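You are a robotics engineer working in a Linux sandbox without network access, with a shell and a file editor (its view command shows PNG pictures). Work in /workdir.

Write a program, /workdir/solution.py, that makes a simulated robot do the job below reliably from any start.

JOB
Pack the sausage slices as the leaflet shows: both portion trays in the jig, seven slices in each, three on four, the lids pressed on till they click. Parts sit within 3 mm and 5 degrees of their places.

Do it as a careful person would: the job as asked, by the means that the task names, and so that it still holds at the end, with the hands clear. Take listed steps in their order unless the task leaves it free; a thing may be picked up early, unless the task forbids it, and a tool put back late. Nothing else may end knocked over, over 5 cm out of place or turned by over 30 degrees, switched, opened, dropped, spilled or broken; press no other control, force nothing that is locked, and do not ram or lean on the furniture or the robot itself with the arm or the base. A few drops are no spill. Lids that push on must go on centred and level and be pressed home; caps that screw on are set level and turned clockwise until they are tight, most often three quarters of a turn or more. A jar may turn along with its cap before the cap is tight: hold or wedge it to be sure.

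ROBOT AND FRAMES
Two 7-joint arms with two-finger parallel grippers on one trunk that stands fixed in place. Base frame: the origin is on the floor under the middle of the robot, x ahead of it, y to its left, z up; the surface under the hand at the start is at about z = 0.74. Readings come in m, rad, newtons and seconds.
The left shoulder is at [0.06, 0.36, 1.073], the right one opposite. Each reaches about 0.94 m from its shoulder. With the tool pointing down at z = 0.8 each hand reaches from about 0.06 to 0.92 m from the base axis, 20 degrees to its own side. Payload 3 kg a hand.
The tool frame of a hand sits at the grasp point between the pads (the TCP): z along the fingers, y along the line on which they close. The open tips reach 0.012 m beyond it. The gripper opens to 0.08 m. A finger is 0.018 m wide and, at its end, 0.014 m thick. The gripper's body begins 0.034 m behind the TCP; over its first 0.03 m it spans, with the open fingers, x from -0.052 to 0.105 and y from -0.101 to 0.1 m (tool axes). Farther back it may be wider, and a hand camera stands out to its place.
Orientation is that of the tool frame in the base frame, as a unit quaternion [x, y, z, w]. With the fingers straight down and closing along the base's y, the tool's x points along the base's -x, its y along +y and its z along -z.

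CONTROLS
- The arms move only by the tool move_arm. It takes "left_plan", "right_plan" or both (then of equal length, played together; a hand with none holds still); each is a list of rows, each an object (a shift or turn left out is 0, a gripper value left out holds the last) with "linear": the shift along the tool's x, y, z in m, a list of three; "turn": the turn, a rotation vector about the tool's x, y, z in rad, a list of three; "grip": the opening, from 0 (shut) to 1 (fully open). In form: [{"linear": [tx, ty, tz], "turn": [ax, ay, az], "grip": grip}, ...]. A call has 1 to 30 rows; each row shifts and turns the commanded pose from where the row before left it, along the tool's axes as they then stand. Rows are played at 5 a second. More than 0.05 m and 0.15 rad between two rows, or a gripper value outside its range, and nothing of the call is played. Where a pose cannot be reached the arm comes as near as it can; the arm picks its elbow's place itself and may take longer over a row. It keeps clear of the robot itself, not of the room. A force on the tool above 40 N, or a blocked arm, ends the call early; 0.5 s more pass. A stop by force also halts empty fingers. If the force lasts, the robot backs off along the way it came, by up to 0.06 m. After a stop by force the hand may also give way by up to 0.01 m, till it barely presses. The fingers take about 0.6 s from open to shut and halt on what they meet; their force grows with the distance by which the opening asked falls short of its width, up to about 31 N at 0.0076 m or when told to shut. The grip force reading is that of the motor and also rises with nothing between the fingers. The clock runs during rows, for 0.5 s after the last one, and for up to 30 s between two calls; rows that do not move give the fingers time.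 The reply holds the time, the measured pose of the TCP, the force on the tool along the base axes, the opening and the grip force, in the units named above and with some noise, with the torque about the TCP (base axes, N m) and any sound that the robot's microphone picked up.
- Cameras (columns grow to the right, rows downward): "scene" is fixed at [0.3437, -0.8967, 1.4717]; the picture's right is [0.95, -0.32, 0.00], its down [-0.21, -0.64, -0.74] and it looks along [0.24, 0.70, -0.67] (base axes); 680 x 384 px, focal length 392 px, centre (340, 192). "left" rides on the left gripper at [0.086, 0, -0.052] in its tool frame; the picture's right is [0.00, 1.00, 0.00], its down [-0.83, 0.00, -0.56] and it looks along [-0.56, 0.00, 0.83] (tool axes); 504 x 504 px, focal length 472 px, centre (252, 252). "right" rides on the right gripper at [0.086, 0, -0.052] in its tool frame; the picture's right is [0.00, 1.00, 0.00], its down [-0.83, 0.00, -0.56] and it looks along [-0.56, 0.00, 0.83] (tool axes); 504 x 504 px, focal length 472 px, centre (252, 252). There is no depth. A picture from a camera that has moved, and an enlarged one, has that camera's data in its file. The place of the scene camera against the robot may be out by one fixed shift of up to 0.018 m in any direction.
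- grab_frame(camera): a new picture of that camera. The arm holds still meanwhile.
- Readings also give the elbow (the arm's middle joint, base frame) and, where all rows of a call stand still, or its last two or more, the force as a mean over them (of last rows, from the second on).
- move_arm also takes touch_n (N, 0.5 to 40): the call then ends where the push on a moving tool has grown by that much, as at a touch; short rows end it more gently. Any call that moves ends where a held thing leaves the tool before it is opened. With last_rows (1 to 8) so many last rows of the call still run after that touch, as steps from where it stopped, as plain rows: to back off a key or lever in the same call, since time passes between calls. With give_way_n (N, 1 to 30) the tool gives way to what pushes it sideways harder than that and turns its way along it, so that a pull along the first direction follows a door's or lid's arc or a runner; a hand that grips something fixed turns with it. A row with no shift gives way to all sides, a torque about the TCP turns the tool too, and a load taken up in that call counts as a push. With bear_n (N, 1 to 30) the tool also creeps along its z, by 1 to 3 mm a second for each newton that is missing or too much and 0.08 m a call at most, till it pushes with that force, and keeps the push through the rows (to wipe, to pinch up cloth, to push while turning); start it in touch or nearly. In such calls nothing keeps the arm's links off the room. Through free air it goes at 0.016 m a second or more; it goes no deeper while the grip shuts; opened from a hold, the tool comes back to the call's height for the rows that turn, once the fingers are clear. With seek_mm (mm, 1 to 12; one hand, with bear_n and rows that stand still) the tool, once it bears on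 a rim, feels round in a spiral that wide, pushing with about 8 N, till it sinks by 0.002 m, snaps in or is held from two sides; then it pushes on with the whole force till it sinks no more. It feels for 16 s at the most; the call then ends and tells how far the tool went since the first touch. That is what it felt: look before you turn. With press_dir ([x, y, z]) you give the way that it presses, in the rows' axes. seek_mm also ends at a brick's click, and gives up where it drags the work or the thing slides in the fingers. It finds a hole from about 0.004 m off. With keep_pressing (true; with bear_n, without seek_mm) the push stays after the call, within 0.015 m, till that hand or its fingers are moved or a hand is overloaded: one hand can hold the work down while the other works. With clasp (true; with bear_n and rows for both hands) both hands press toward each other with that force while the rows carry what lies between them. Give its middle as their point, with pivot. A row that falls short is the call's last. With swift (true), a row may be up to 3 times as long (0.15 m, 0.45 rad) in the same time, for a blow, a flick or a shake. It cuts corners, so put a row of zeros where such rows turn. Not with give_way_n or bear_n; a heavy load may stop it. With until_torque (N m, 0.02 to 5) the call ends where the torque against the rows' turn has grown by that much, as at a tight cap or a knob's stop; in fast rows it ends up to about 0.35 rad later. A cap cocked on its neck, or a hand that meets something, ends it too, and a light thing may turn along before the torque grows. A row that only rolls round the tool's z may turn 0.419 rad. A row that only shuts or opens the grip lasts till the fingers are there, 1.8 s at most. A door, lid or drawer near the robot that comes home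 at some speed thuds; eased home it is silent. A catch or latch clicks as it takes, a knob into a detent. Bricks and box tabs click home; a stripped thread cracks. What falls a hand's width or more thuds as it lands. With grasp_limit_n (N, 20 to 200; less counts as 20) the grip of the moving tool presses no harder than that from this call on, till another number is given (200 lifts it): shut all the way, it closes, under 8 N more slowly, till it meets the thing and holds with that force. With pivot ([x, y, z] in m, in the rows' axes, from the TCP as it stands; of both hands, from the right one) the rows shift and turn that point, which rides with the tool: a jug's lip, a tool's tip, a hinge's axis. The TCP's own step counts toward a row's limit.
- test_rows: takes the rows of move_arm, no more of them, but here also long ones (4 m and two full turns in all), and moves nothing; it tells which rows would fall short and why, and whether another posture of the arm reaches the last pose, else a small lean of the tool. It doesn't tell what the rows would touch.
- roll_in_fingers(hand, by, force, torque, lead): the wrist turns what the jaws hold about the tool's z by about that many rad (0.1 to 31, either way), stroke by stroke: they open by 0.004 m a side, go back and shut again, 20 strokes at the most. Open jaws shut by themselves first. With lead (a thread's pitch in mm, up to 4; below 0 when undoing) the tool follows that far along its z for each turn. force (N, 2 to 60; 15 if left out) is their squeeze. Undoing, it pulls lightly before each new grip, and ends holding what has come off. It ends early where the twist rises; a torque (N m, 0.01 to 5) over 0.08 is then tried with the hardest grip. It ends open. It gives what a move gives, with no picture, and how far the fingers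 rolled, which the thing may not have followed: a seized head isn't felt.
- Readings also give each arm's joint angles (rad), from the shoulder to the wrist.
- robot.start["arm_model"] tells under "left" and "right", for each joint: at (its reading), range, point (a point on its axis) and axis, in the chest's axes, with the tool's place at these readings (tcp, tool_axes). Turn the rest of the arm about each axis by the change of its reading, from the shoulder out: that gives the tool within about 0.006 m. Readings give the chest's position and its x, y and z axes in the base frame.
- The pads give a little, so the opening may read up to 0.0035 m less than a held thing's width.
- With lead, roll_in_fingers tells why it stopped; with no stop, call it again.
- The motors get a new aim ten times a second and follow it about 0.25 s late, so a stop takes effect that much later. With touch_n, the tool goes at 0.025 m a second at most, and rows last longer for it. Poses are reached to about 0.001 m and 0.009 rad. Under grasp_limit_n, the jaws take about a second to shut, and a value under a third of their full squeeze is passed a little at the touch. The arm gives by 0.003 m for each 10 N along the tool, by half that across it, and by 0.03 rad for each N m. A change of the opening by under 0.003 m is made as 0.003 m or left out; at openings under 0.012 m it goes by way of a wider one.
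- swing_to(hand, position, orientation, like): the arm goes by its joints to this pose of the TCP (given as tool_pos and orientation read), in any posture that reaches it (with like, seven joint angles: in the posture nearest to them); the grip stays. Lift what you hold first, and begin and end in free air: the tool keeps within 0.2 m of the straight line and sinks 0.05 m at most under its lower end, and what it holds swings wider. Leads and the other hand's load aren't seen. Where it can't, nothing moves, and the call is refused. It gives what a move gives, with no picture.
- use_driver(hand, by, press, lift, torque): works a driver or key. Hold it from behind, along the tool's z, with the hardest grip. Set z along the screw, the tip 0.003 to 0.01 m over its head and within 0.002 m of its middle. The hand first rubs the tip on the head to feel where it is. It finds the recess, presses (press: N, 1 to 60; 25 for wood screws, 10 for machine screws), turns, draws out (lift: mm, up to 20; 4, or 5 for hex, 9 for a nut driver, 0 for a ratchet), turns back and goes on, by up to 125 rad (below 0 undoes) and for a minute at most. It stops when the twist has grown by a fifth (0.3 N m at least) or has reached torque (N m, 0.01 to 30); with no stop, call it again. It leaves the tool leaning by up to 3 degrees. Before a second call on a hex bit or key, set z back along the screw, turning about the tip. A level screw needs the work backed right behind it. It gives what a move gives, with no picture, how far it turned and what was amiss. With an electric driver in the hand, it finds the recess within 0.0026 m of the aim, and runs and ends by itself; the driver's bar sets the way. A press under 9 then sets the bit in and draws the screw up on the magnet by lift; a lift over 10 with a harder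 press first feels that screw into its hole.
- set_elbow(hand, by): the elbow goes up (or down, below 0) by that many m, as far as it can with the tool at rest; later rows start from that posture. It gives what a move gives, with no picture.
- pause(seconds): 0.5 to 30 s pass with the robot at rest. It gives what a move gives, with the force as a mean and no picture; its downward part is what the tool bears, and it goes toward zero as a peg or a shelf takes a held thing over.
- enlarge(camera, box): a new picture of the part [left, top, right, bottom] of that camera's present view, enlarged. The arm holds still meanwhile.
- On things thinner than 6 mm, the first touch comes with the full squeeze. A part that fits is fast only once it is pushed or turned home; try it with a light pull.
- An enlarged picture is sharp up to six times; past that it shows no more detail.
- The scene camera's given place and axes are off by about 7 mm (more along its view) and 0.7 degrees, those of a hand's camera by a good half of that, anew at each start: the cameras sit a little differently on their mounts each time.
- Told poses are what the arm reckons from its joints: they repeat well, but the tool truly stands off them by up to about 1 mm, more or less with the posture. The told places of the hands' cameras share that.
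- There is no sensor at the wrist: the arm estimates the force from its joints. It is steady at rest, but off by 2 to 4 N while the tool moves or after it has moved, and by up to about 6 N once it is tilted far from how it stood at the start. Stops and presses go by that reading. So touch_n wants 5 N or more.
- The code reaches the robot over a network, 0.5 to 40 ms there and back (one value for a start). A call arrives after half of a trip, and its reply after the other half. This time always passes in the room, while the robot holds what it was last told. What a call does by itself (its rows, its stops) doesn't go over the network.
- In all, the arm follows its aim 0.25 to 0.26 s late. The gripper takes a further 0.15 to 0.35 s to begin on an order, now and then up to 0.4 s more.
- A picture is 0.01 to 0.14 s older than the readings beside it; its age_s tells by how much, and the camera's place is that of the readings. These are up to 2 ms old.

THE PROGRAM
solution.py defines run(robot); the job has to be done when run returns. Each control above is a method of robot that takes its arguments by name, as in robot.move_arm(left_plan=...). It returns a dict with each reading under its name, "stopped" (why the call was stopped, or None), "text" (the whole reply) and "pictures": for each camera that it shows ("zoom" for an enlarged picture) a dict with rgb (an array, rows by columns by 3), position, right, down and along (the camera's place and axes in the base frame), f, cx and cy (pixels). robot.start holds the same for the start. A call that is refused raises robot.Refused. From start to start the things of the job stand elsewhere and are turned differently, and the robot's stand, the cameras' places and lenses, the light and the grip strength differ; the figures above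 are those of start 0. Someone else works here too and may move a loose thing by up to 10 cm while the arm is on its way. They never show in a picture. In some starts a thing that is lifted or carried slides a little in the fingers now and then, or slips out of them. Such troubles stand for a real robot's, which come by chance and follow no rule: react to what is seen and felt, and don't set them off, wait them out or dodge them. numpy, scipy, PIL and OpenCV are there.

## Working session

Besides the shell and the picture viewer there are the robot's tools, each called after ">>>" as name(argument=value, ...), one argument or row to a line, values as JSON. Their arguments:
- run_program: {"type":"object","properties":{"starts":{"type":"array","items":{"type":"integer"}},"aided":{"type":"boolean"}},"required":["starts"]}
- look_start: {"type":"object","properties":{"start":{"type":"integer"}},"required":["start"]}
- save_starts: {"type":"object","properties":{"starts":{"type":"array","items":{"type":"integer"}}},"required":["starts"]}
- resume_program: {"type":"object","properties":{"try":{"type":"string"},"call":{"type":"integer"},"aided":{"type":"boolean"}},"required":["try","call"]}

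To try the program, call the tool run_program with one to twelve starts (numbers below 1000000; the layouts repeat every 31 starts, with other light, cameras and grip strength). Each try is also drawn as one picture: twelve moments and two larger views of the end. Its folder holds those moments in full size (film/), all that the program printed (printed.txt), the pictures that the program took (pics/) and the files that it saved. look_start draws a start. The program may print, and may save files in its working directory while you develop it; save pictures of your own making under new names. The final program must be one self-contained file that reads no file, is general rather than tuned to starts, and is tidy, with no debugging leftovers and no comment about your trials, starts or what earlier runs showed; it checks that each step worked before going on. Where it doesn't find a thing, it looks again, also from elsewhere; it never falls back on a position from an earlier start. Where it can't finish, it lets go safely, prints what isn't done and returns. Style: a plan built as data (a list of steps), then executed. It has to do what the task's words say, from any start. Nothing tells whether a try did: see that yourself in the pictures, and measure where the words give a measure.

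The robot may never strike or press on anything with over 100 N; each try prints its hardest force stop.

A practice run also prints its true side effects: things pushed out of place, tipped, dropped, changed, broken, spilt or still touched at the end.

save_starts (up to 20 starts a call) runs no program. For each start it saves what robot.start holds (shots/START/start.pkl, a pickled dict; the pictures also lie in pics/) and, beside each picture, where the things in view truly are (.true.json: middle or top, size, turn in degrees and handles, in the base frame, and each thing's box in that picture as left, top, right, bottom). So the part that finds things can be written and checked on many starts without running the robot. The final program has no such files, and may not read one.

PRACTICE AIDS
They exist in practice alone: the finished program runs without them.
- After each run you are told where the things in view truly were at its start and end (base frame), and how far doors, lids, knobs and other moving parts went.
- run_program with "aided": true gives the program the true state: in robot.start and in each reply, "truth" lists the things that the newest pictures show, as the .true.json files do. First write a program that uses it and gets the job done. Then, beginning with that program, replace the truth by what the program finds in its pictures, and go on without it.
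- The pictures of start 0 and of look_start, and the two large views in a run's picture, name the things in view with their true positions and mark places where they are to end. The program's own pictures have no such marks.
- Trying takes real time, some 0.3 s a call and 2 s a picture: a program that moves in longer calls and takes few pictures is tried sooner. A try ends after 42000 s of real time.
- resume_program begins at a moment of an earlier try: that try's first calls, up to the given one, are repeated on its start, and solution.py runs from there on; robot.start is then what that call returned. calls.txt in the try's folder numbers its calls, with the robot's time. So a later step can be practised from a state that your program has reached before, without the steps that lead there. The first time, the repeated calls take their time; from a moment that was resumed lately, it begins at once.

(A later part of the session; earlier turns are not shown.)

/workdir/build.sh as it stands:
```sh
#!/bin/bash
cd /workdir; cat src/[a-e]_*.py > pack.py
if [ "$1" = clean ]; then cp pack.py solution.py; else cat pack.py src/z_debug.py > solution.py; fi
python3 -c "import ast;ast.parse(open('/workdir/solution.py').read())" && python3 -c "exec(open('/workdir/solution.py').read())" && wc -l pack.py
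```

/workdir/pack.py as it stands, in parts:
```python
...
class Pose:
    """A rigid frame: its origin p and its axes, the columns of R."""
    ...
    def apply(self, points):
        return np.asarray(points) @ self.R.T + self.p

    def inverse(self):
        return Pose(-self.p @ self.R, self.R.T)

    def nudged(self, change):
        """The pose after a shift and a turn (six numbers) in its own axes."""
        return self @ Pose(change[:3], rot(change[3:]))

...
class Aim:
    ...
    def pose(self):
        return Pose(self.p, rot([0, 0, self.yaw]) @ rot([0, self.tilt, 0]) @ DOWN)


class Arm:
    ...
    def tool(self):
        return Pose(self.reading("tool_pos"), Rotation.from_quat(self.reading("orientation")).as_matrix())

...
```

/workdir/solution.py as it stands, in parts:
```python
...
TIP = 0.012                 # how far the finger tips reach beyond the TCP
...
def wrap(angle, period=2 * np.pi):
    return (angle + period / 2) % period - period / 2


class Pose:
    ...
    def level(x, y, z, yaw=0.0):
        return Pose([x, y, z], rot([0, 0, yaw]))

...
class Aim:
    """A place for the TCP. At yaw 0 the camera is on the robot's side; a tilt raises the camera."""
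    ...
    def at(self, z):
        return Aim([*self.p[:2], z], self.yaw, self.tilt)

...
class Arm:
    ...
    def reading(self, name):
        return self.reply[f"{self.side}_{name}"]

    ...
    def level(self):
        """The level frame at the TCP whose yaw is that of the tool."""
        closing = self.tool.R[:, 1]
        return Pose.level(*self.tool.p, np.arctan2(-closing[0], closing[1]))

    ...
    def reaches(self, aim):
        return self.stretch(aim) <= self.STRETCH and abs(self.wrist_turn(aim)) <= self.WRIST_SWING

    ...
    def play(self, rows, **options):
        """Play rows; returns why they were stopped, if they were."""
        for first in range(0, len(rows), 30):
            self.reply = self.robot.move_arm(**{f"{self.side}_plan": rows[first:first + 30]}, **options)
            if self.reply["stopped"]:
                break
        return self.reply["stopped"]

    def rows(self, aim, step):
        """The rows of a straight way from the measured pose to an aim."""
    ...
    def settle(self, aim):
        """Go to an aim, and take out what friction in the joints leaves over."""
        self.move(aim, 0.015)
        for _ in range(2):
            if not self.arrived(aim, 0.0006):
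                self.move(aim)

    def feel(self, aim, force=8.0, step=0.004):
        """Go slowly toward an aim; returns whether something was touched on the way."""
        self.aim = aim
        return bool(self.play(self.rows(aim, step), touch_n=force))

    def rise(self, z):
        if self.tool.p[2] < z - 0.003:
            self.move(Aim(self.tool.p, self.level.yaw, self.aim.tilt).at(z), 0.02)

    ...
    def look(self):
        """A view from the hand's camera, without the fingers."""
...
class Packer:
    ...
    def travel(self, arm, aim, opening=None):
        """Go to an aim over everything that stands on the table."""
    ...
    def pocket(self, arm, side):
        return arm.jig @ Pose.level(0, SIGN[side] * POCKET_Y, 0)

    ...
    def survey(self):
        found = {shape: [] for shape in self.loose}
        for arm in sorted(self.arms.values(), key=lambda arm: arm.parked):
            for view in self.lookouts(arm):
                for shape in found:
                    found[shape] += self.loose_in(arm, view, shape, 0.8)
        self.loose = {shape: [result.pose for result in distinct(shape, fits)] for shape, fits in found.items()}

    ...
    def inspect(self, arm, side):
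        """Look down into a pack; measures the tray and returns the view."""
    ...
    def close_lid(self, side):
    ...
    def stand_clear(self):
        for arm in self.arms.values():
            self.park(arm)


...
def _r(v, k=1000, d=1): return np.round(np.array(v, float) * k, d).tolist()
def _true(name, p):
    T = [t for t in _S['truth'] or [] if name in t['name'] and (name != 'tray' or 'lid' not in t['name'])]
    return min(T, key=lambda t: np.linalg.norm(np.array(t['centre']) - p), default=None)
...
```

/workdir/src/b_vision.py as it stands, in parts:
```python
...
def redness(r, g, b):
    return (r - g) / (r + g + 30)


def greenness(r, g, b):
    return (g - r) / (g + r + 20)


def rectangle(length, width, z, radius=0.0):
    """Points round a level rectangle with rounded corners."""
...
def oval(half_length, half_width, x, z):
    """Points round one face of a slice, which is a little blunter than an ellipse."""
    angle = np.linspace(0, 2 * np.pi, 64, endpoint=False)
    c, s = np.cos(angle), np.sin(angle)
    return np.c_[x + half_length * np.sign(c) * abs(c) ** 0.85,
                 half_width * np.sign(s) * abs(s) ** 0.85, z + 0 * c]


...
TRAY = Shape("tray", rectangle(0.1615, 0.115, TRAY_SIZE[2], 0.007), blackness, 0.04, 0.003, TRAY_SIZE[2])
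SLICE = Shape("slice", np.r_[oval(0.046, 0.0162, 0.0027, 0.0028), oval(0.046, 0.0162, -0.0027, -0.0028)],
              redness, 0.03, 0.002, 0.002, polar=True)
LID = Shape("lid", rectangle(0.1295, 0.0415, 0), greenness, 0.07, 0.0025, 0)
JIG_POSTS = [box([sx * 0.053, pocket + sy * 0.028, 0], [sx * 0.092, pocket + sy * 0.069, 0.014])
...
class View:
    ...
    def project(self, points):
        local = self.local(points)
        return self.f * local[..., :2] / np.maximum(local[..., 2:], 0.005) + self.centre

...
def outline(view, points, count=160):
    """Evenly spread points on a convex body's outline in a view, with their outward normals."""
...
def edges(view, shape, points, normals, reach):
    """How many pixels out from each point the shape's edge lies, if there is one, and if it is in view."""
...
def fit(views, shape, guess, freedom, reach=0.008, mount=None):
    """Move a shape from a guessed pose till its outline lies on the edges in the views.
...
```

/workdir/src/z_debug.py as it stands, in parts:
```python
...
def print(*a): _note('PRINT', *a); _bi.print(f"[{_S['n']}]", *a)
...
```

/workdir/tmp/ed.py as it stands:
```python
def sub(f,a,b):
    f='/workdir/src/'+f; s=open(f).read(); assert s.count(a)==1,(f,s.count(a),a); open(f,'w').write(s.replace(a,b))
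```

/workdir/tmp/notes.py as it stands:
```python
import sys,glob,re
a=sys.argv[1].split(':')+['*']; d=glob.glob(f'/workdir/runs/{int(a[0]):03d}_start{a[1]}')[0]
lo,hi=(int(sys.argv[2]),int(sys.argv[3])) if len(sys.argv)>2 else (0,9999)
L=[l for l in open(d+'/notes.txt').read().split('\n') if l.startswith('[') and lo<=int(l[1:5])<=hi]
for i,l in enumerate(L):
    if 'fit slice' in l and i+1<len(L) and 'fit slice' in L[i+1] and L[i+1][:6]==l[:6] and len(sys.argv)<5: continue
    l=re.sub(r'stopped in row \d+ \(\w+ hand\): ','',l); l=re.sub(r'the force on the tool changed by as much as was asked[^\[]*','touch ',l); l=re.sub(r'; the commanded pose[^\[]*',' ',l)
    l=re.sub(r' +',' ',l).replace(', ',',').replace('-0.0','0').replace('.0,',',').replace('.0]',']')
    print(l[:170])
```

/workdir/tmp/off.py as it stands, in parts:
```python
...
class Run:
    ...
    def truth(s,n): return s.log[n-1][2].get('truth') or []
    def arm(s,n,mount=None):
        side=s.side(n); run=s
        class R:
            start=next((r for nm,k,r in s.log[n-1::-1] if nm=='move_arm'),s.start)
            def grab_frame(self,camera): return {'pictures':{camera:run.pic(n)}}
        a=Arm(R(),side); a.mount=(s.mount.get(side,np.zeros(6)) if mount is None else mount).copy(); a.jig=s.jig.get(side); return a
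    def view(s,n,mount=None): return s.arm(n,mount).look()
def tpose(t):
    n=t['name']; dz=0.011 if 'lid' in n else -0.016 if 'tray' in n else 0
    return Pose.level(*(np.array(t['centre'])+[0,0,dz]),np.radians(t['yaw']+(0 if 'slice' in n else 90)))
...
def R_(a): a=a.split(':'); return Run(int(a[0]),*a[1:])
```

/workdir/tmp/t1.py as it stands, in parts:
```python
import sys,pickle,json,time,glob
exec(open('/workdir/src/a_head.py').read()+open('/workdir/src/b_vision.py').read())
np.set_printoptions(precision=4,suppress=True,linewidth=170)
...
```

View /workdir/tmp/a.png

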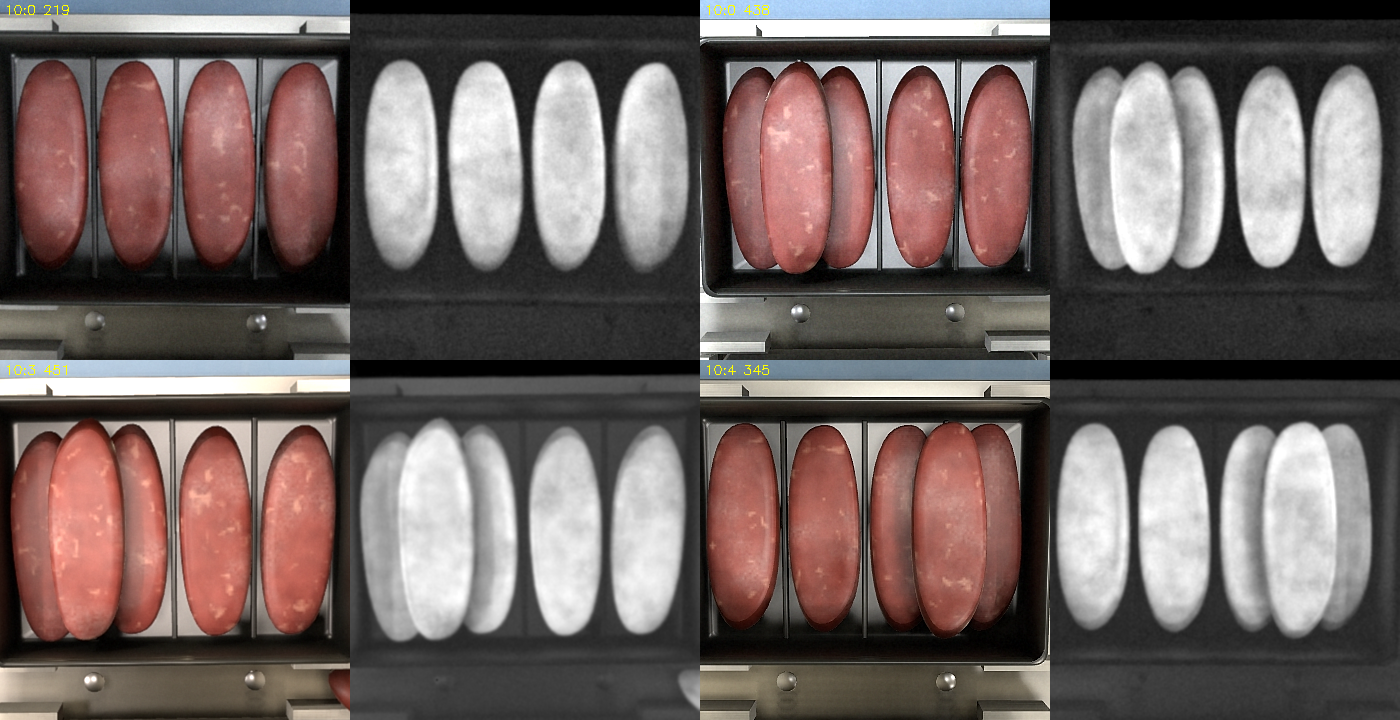

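```bash
cd /workdir/tmp && python3 - <<'E'
from ed import sub
sub('b_vision.py',"return (r - g) / (r + g + 30)","return (r - g) / 250")
sub('b_vision.py',"return (g - r) / (g + r + 20)","return (g - r) / 100")
sub('b_vision.py',"rectangle(0.1295, 0.0415, 0), greenness, 0.07","rectangle(0.1287, 0.0399, 0), greenness, 0.05")
sub('b_vision.py',"redness, 0.03, 0.002","redness, 0.016, 0.002")
E
../build.sh; cat > t13.py <<'E'
from off import *
from scipy.optimize import least_squares
import re
data=[]
for a in ('9','10:0','10:3','10:4'):
    r=R_(a)
    spots=[int(l[1:5]) for l in r.notes if 'spot slice' in l]
    hands=[int(l[1:5]) for i,l in enumerate(r.notes) if 'fit slice' in l and any('pinch' in x for x in r.notes[i-2:i])]
    insp=[int(l[1:5]) for l in r.notes if 'polish tray' in l][2:10:2]
    surv=[n for n in r.file if 48<n<78][::3]
    for kind,ns in (('spot',spots[::2]),('hand',hands[::2]),('insp',insp),('surv',surv)):
        for n in ns:
            v=r.view(n); arm=r.arm(n); T=[t for t in r.truth(n) if 'slice' in t['name'] and t['tilt']<2]
            T.sort(key=lambda t:np.linalg.norm(v.project(np.array(t['centre']))-252) if kind!='hand' else np.linalg.norm(arm.tool.p-t['centre']))
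            for t in T[:1 if kind=='hand' else 2]:
                p=tpose(t); f=fit([v],SLICE,p,[.003,.003,0,0,0,.05],0.004)
                if f.seen<(0.25 if kind=='hand' else 0.6) or f.support<0.5: continue
                P,N=outline(v,f.pose.apply(SLICE.points)); off,found,seen,span,sc=edges(v,SLICE,P,N,0.003)
                E=(v.project(P)+off[:,None]*N)[found]; v.rgb=v.clear=None; v.features={}
                data.append((kind,a,n,v,p,f.pose,E,N[found],sc[found])); v=r.view(n)
for d in data: d[3].rgb=d[3].clear=None; d[3].features={}
pickle.dump([(k,a,n,v.camera.p,v.camera.R,v.f,v.centre,p.p,p.R,q.p,q.R,E,N,sc) for k,a,n,v,p,q,E,N,sc in data],open('sl.pkl','wb')); print(len(data))
E
python3 t13.py; cat > t14.py <<'E'
from off import *
D=pickle.load(open('sl.pkl','rb'))
def ov(a,b,x,z,e,e2):
    t=np.linspace(0,2*np.pi,128,endpoint=False); c,s=np.cos(t),np.sin(t)
    return np.c_[x+a*np.sign(c)*abs(c)**e,b*np.sign(s)*abs(s)**e2,z+0*c]
def shape(q): return np.r_[ov(q[0],q[1],q[2],q[3],q[4],q[5]),ov(q[6],q[7],q[8],q[9],q[4],q[5])]
def res(P,d,pose):
    k,a,n,cp,cR,f,c,pp,pR,qp,qR,E,N,sc=d
    L=(pose.apply(P)-cp)@cR; px=f*L[:,:2]/L[:,2:]+c
    return ((E*N).sum(1)-(N@px.T).max(1))/sc*1000
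def solve(q,free):
    q=np.array(q); poses=[Pose(d[9],d[10]) for d in D]; steps=np.array([1e-4]*4+[.01,.01]+[1e-4]*4)
    for it in range(7):
        H=np.diag(1/(steps*15)**2+1e12*(1-np.array(free))); g=np.zeros(10); rr=[]
        for i,d in enumerate(D):
            P=shape(q); r0=res(P,d,poses[i]); w=1/(1+(r0/0.4)**2)
            Jp=np.array([(res(P,d,poses[i].nudged(np.eye(6)[j]*1e-4))-r0)/1e-4 for j in (0,1,5)]).T
            Js=np.array([(res(shape(q+np.eye(10)[j]*steps[j]),d,poses[i])-r0)/steps[j] for j in range(10)]).T
            e=(Pose(d[7],d[8]).inverse()@poses[i]); e=np.r_[e.p[:2],e.yaw]; W0=np.diag([1/.0008**2,1/.0008**2,1/.012**2])*1.0
            A=Jp.T@(w[:,None]*Jp)+W0; B=Jp.T@(w[:,None]*Js); b=Jp.T@(w*r0)+W0@e
            H+=Js.T@(w[:,None]*Js)-B.T@np.linalg.solve(A,B); g+=Js.T@(w*r0)-B.T@np.linalg.solve(A,b)
            s=-np.linalg.solve(A,b); poses[i]=poses[i].nudged(np.array([s[0],s[1],0,0,0,s[2]])); rr.append(np.median(abs(r0)))
        if it<6: q=q-np.linalg.solve(H,g)
    print(np.round(q*1000,1))
    for kind in ('spot','hand','insp','surv'):
        I=[i for i,d in enumerate(D) if d[0]==kind]; e=np.array([np.r_[(x:=Pose(D[i][7],D[i][8]).inverse()@poses[i]).p[:2]*1000,np.degrees(x.yaw)] for i in I])
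        print('  ',kind,len(I),'res',np.round(np.mean([rr[i] for i in I]),3),'err',e.mean(0).round(2),e.std(0).round(2))
q0=[.046,.0162,.0027,.0028,.85,.85,.046,.0162,-.0027,-.0028]
solve(q0,[0]*10); solve(q0,[1]*10)
E
python3 t14.py
```

```text
875 pack.py
105
[ 46.   16.2   2.7   2.8 850.  850.   46.   16.2  -2.7  -2.8]
   spot 45 res 0.465 err [ 0.37 -0.26 -0.14] [0.71 0.97 0.31]
   hand 23 res 0.232 err [-0.72 -0.1  -0.21] [0.55 0.41 0.18]
   insp 18 res 0.335 err [ 0.06 -0.67 -0.11] [0.78 0.95 0.33]
   surv 19 res 0.282 err [ 0.61  0.65 -0.21] [0.58 1.5  0.32]
[ 46.3  16.4   2.6   4.9 895.8 812.4  43.9  15.5  -4.   -0.6]
   spot 45 res 0.218 err [ 0.34 -0.11 -0.28] [0.67 0.79 0.29]
   hand 23 res 0.253 err [-0.34 -0.2  -0.27] [0.66 0.42 0.16]
   insp 18 res 0.265 err [-0.43 -0.25 -0.27] [0.77 0.52 0.29]
   surv 19 res 0.258 err [-0.15  0.62 -0.39] [0.84 1.12 0.33]
```

```bash
cd /workdir/tmp && python3 - <<'E'
from ed import sub
sub('b_vision.py',"np.r_[oval(0.046, 0.0162, 0.0027, 0.0028), oval(0.046, 0.0162, -0.0027, -0.0028)]","np.r_[oval(0.0461, 0.0164, 0.0026, 0.0047), oval(0.044, 0.0156, -0.0038, -0.001)]")
sub('b_vision.py',"redness, 0.016, 0.002, 0.002","redness, 0.016, 0.002, 0.004")
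E
../build.sh; cat >> ../solution.py <<'E'

def _run(robot):
    P=Packer(robot); A=P.arms
    A['right'].mount[:]=np.array([-0.8,0,5,4.7,-6,-6])/1000; A['right'].jig=Pose.level(.581,-.0792,.7444,.0031)
    A['left'].mount[:]=np.array([-1.8,0.8,-5.4,0.4,-2.3,3.5])/1000; A['left'].jig=Pose.level(.5804,-.0792,.7444,.0026)
    P.table=.7404; P.trays={s:P.pocket(A['right'],s) for s in A}
    def T(p):
        t=_true('slice',np.array(p)); return t
    def st(p):
        t=T(p); return f"{_r(t['centre'])} {t['yaw']} {t['tilt']}"
    def drag(arm,p,d,dy,depth):
        arm.look(); t=T(p); p=np.array(t['centre']); yaw=wrap(np.radians(t['yaw'])+np.pi/2,np.pi)
        a=Aim(p+[0,0,.005+TIP],yaw)
        if not arm.reaches(a): a=Aim(a.p,yaw+np.pi)
        P.travel(arm,a.at(a.p[2]+.05),0.014); arm.look(); s0=st(p)
        arm.settle(a.at(a.p[2]+.006))
        if depth is None: arm.feel(a.at(a.p[2]-.008),6,0.002)
        else: arm.settle(a.at(a.p[2]-depth))
        arm.play([{},{}]); z=arm.tool.p[2]; f=arm.reading('contact_force'); p0=arm.tool.p
        b=Aim(p0+np.r_[d,0],arm.level.yaw+dy); arm.play(arm.rows(b,0.002)+[{},{}]); f2=arm.reading('contact_force'); p1=arm.tool.p
        arm.rise(z+.05); arm.look()
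        print('drag',_r(d),round(np.degrees(dy)),'depth',_r(a.p[2]-z),f,f2,'tool',_r(p1-p0),'|',s0,'->',st(p+np.r_[d,0]))
    L=A['left']; P.inspect(L,'left')
    up=[.581-.0385,-.003,.763]; lo=[.581+.01925,-.003,.753]
    drag(L,up,[0,.003],0,None); drag(L,up,[0.003,0],0.07,None); drag(L,up,[-0.003,-.003],-0.07,0.002)
    drag(L,lo,[0,.003],0,None); drag(L,lo,[0,-.003],0,0.002)
    P.survey()
    s=min(P.loose[SLICE],key=lambda q:abs(q.p[1])); print(s.p,[q.p for q in P.loose[LID]])
    arm=A['left'] if s.p[1]>-.1 else A['right']
    P.travel(arm,Aim(s.p+[0,0,.1]))
    drag(arm,s.p,[0.01,0.02],0.2,None); drag(arm,s.p+[.01,.02,0],[-0.01,-0.02],-0.2,0.002)
    P.close_lid('right')
    P.stand_clear()
E
```

```text
875 pack.py
```

>>> resume_program(
  try="010_start0",
  call=438,
  aided=true,
)

```text
start 0: the program ran to its end; ended at 800 s after 129 calls; force stops 0; side effects: none; picture: runs/011_start0/film.png
truly, at the start (base frame, m): portion tray middle [0.572, 0.163, 0.756], turned -80.0 degrees; frozen sausage slice middle [0.772, 0.336, 0.749], turned -2.0 degrees; frozen sausage slice middle [0.766, 0.275, 0.749], turned 176.0 degrees; frozen sausage slice middle [0.774, 0.214, 0.749], turned 3.0 degrees; frozen sausage slice middle [0.773, 0.153, 0.749], turned -178.0 degrees; frozen sausage slice middle [0.771, 0.092, 0.749], turned 4.0 degrees; frozen sausage slice middle [0.775, 0.031, 0.749], turned 176.0 degrees; frozen sausage slice middle [0.775, -0.03, 0.749], turned -4.0 degrees; portion tray middle [0.496, -0.341, 0.756], turned -78.0 degrees; frozen sausage slice middle [0.764, -0.144, 0.749], turned 6.0 degrees; frozen sausage slice middle [0.763, -0.205, 0.749], turned -174.0 degrees; frozen sausage slice middle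 [0.767, -0.266, 0.749], turned 2.0 degrees; frozen sausage slice middle [0.777, -0.327, 0.749], turned -178.0 degrees; frozen sausage slice middle [0.775, -0.388, 0.749], turned -1.0 degrees; frozen sausage slice middle [0.781, -0.449, 0.749], turned -177.0 degrees; frozen sausage slice middle [0.777, -0.51, 0.749], turned 5.0 degrees
truly, at the end (base frame, m): portion tray middle [0.582, -0.004, 0.76], turned -90.0 degrees; frozen sausage slice middle [0.543, -0.004, 0.764], turned -90.0 degrees; frozen sausage slice middle [0.774, 0.214, 0.749], turned 3.0 degrees; frozen sausage slice middle [0.77, 0.151, 0.749], turned 180.0 degrees; frozen sausage slice middle [0.522, -0.005, 0.753], turned -88.0 degrees; tray lid middle [0.564, 0.38, 0.751], turned -98.0 degrees; tray lid middle [0.541, -0.53, 0.751], turned -65.0 degrees; slice sheet middle [0.772, -0.327, 0.746], turned -88.0 degrees
[14] drag [0.0, 3.0] 0 depth 0.1 [-0.4, 1.1, 2.3] [0.5, -0.9, 1.7] tool [-0.4, 3.0, -0.1] | [544.0, -3.0, 764.0] -90.0 0 -> [543.0, 0.0, 764.0] -90.0 0
[24] drag [3.0, 0.0] 4 depth 0.1 [-1.8, 0.7, 0.5] [-2.0, 0.6, 1.6] tool [3.2, -0.1, -0.3] | [543.0, 0.0, 764.0] -90.0 0 -> [546.0, -1.0, 764.0] -85.0 0
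[37] drag [-3.0, -3.0] -4 depth 1.1 [-1.9, 0.8, 8.4] [0.6, 2.2, 7.1] tool [-1.9, -2.7, 0.2] | [546.0, -1.0, 764.0] -85.0 0 -> [542.0, -4.0, 764.0] -90.0 0
[46] drag [0.0, 3.0] 0 depth -0.6 [-0.8, 0.6, 2.0] [-1.1, 0.5, -0.3] tool [0.0, 2.7, 0.0] | [601.0, -3.0, 753.0] -88.0 0 -> [601.0, 0.0, 753.0] -89.0 0
[59] drag [0.0, -3.0] 0 depth 0.0 [-2.7, 1.6, 10.7] [-2.4, 4.3, 11.9] tool [0.0, -0.1, 0.0] | [601.0, 0.0, 753.0] -89.0 0 -> [601.0, -1.0, 753.0] -89.0 0
[89] [0.7719 0.1535 0.7493] [array([0.5644, 0.3796, 0.7624]), array([ 0.5407, -0.5449,  0.7621])]
[100] drag [10.0, 20.0] 11 depth -0.4 [-1.3, 0.6, 1.6] [-2.6, 0.4, 0.4] tool [9.9, 19.7, 0.2] | [773.0, 153.0, 749.0] -178.0 0 -> [779.0, 171.0, 749.0] -169.0 0
[112] drag [-10.0, -20.0] -11 depth 0.0 [-2.8, 1.9, 13.0] [-0.1, 4.8, 10.1] tool [-8.6, -18.4, 0.1] | [779.0, 171.0, 749.0] -169.0 0 -> [770.0, 151.0, 749.0] 180.0 0
[129] Traceback (most recent call last):
  File "solution.py", line 946, in run
    try: _run(_Proxy(robot))
         ~~~~^^^^^^^^^^^^^^^
  File "solution.py", line 984, in _run
    P.close_lid('right')
    ~~~~~~~~~~~^^^^^^^^^
  File "solution.py", line 917, in g
    r = f(self, *a, **k)
  File "solution.py", line 825, in close_lid
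    arm.move(self.carrying(arm, held, goal, self.table + 0.09), 0.03)
    ~~~~~~~~^^^^^^^^^^^^^^^^^^^^^^^^^^^^^^^^^^^^^^^^^^^^^^^^^^^^^^^^^
  File "solution.py", line 426, in move
    raise Trouble(f"the {self.side} arm was stopped: {self.reply['stopped']}")
<run_path>.Trouble: the right arm was stopped: stopped in row 3 (right hand): the held thing left the tool; the commanded pose is now the measured one
```

```bash
cd /workdir/tmp && python3 notes.py 11 112 200 | head -20; python3 - <<'E'
from off import *
r=Run(11)
for n in range(119,130):
    nm,k,rep=r.log[n-1]
    if nm=='move_arm':
        t=[t for t in rep.get('truth') or [] if 'lid' in t['name']]
        print(n,len(k['right_plan']),rep['time_s'],rep['right_tool_pos'],rep['right_gripper_width'],rep['right_finger_force'],rep['right_contact_force'],[(x['centre'],x['yaw'],x['tilt']) for x in t if x['centre'][1]<-.3])
    else: print(n,nm)
E
```

```text
[ 112] PRINT drag [-10,-20] -11 depth 0.0 [-2.8,1.9,13] [-0.1,4.8,10.1] tool [-8.6,-18.4,0.1] | [779,171,749] -169.0 0 -> [770,151,749] 180.0 0
[ 112] close_lid right
[ 116] fit tray pic 116 moved [0.8,1,0] [0,0,0.1] seen 1.00 sup 0.84 ERR [0.1,-0.2,0.4] 0.3 tilt 0
[ 116] polish tray moved [0,0,0] sup 0.84 ERR [0.1,-0.2,0.4] 0.3 tilt 0
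[ 118] spot lid right pic 118 at [541,-544,763] yaw 26 tilt 0.50 moved [-0.1,0.5,0.9] 
[ 121] fit lid pic 121 moved [-1.3,0.3,2.3] [0,0,0] seen 0.79 sup 1.00 
[ 127] pinch 0.0403 3.9
[ 129] right STOP the held thing left the tool [548.9,-474.7,829.9] [-2.2,-0.2,0.8] 0.0391
[ 129] PRINT Traceback (most recent call last):
[ 129] real 130 s
119 8 787.5 [0.5412, -0.5447, 0.8155] 0.0617 0.1 [-2.0, 0.6, 1.1] []
120 4 788.8 [0.5401, -0.5444, 0.7894] 0.0617 0.0 [-1.9, -1.0, 0.7] []
121 grab_frame
122 7 790.8 [0.5407, -0.5433, 0.7639] 0.0617 0.1 [-1.9, -0.7, 2.2] []
123 3 792.0 [0.5415, -0.5446, 0.7651] 0.0617 0.0 [-1.2, 0.4, 2.8] []
124 3 793.1 [0.54, -0.5446, 0.7635] 0.0617 0.0 [-1.1, 0.4, 1.6] []
125 3 794.2 [0.5403, -0.5444, 0.7651] 0.0617 0.1 [-0.8, 0.4, -0.3] []
126 1 795.8 [0.5403, -0.5445, 0.7651] 0.0408 5.2 [-0.7, 0.4, -0.4] []
127 2 796.7 [0.5403, -0.5445, 0.7651] 0.0403 3.9 [-0.7, 0.4, -0.4] []
128 6 798.5 [0.5405, -0.5442, 0.8302] 0.0403 3.8 [-1.4, 0.0, 0.1] []
129 16 799.5 [0.5489, -0.4747, 0.8299] 0.0391 0.0 [-2.2, -0.2, 0.8] []
```

```bash
cd /workdir/tmp && cat > t15.py <<'E'
from off import *
X=[];Y=[];big=[]
for a in ('10:0','10:3','10:4','9','11'):
    r=R_(a); last=r.start
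    for nm,k,rep in r.log:
        if nm!='move_arm': continue
        h='left' if 'left_plan' in k else 'right'; rows=k[h+'_plan']
        T=Pose(last[h+'_tool_pos'],Rotation.from_quat(last[h+'_orientation']).as_matrix()); G=T
        for w in rows: G=G.nudged(np.r_[w.get('linear',[0,0,0]),w.get('turn',[0,0,0])])
        d=(G.p-T.p)*1000; m=(np.array(rep[h+'_tool_pos'])-T.p)*1000
        if not rep['stopped'] and 'linear' in rows[0]:
            if np.linalg.norm(d)<3: X.append(d); Y.append(m)
            elif np.linalg.norm(d)<100: big.append(np.r_[np.linalg.norm(d),len(rows),'touch_n' in k,m-d,(m-d)@d/np.linalg.norm(d),d[2]/np.linalg.norm(d)])
        last=rep
X=np.array(X);Y=np.array(Y); print(len(X))
for lo,hi in ((0,.3),(.3,.6),(.6,.8),(.8,1),(1,1.5),(1.5,3)):
    n=np.linalg.norm(X,axis=1); m=(n>lo)&(n<=hi)
    if m.any(): print(lo,hi,m.sum(),'gain',np.round(np.mean((X[m]*Y[m]).sum(1)/n[m]**2),2),'miss',np.round(np.linalg.norm(Y[m]-X[m],axis=1).mean(),2),np.round((Y[m]-X[m]).mean(0),2),np.round((Y[m]-X[m]).std(0),2))
B=np.array(big)
for t in (0,1):
  for lo,hi in ((3,8),(8,16),(16,40),(40,100)):
    m=(B[:,0]>lo)&(B[:,0]<=hi)&(B[:,2]==t)&(B[:,7]<-.9)
    if m.any(): print('touch',t,lo,hi,m.sum(),B[m,3:6].mean(0).round(2),B[m,3:6].std(0).round(2),'along',B[m,6].mean().round(2))
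E
python3 t15.py; grep -n "lid" ../runs/002_start1/printed.txt | head -20
```

```text
332
0 0.3 20 gain 1.05 miss 0.44 [ 0.11 -0.04 -0.08] [0.23 0.3  0.32]
0.3 0.6 67 gain 1.21 miss 0.57 [-0.01 -0.06  0.  ] [0.36 0.34 0.35]
0.6 0.8 124 gain 1.31 miss 0.63 [-0.    0.05  0.08] [0.38 0.38 0.39]
0.8 1 73 gain 1.24 miss 0.66 [0.03 0.06 0.06] [0.38 0.4  0.4 ]
1 1.5 35 gain 1.19 miss 0.8 [-0.   -0.05  0.28] [0.42 0.44 0.5 ]
1.5 3 13 gain 0.47 miss 1.58 [0.27 0.17 1.09] [0.42 0.89 0.93]
touch 0 3 8 6 [-0.05 -0.22  0.36] [0.41 0.35 0.94] along -0.34
touch 0 8 16 29 [0.04 0.05 0.01] [0.4  0.37 0.64] along 0.0
touch 0 16 40 80 [-0.01 -0.04  0.01] [0.4  0.36 0.39] along -0.0
touch 0 40 100 87 [ 0.03  0.02 -0.02] [0.32 0.46 0.4 ] along 0.01
touch 1 8 16 146 [ 0.15 -0.02  0.15] [0.39 0.38 0.52] along -0.14
touch 1 16 40 9 [ 0.05  0.16 -0.18] [0.34 0.61 0.37] along 0.18grep: ../runs/002_start1/printed.txt: No such file or directory
```

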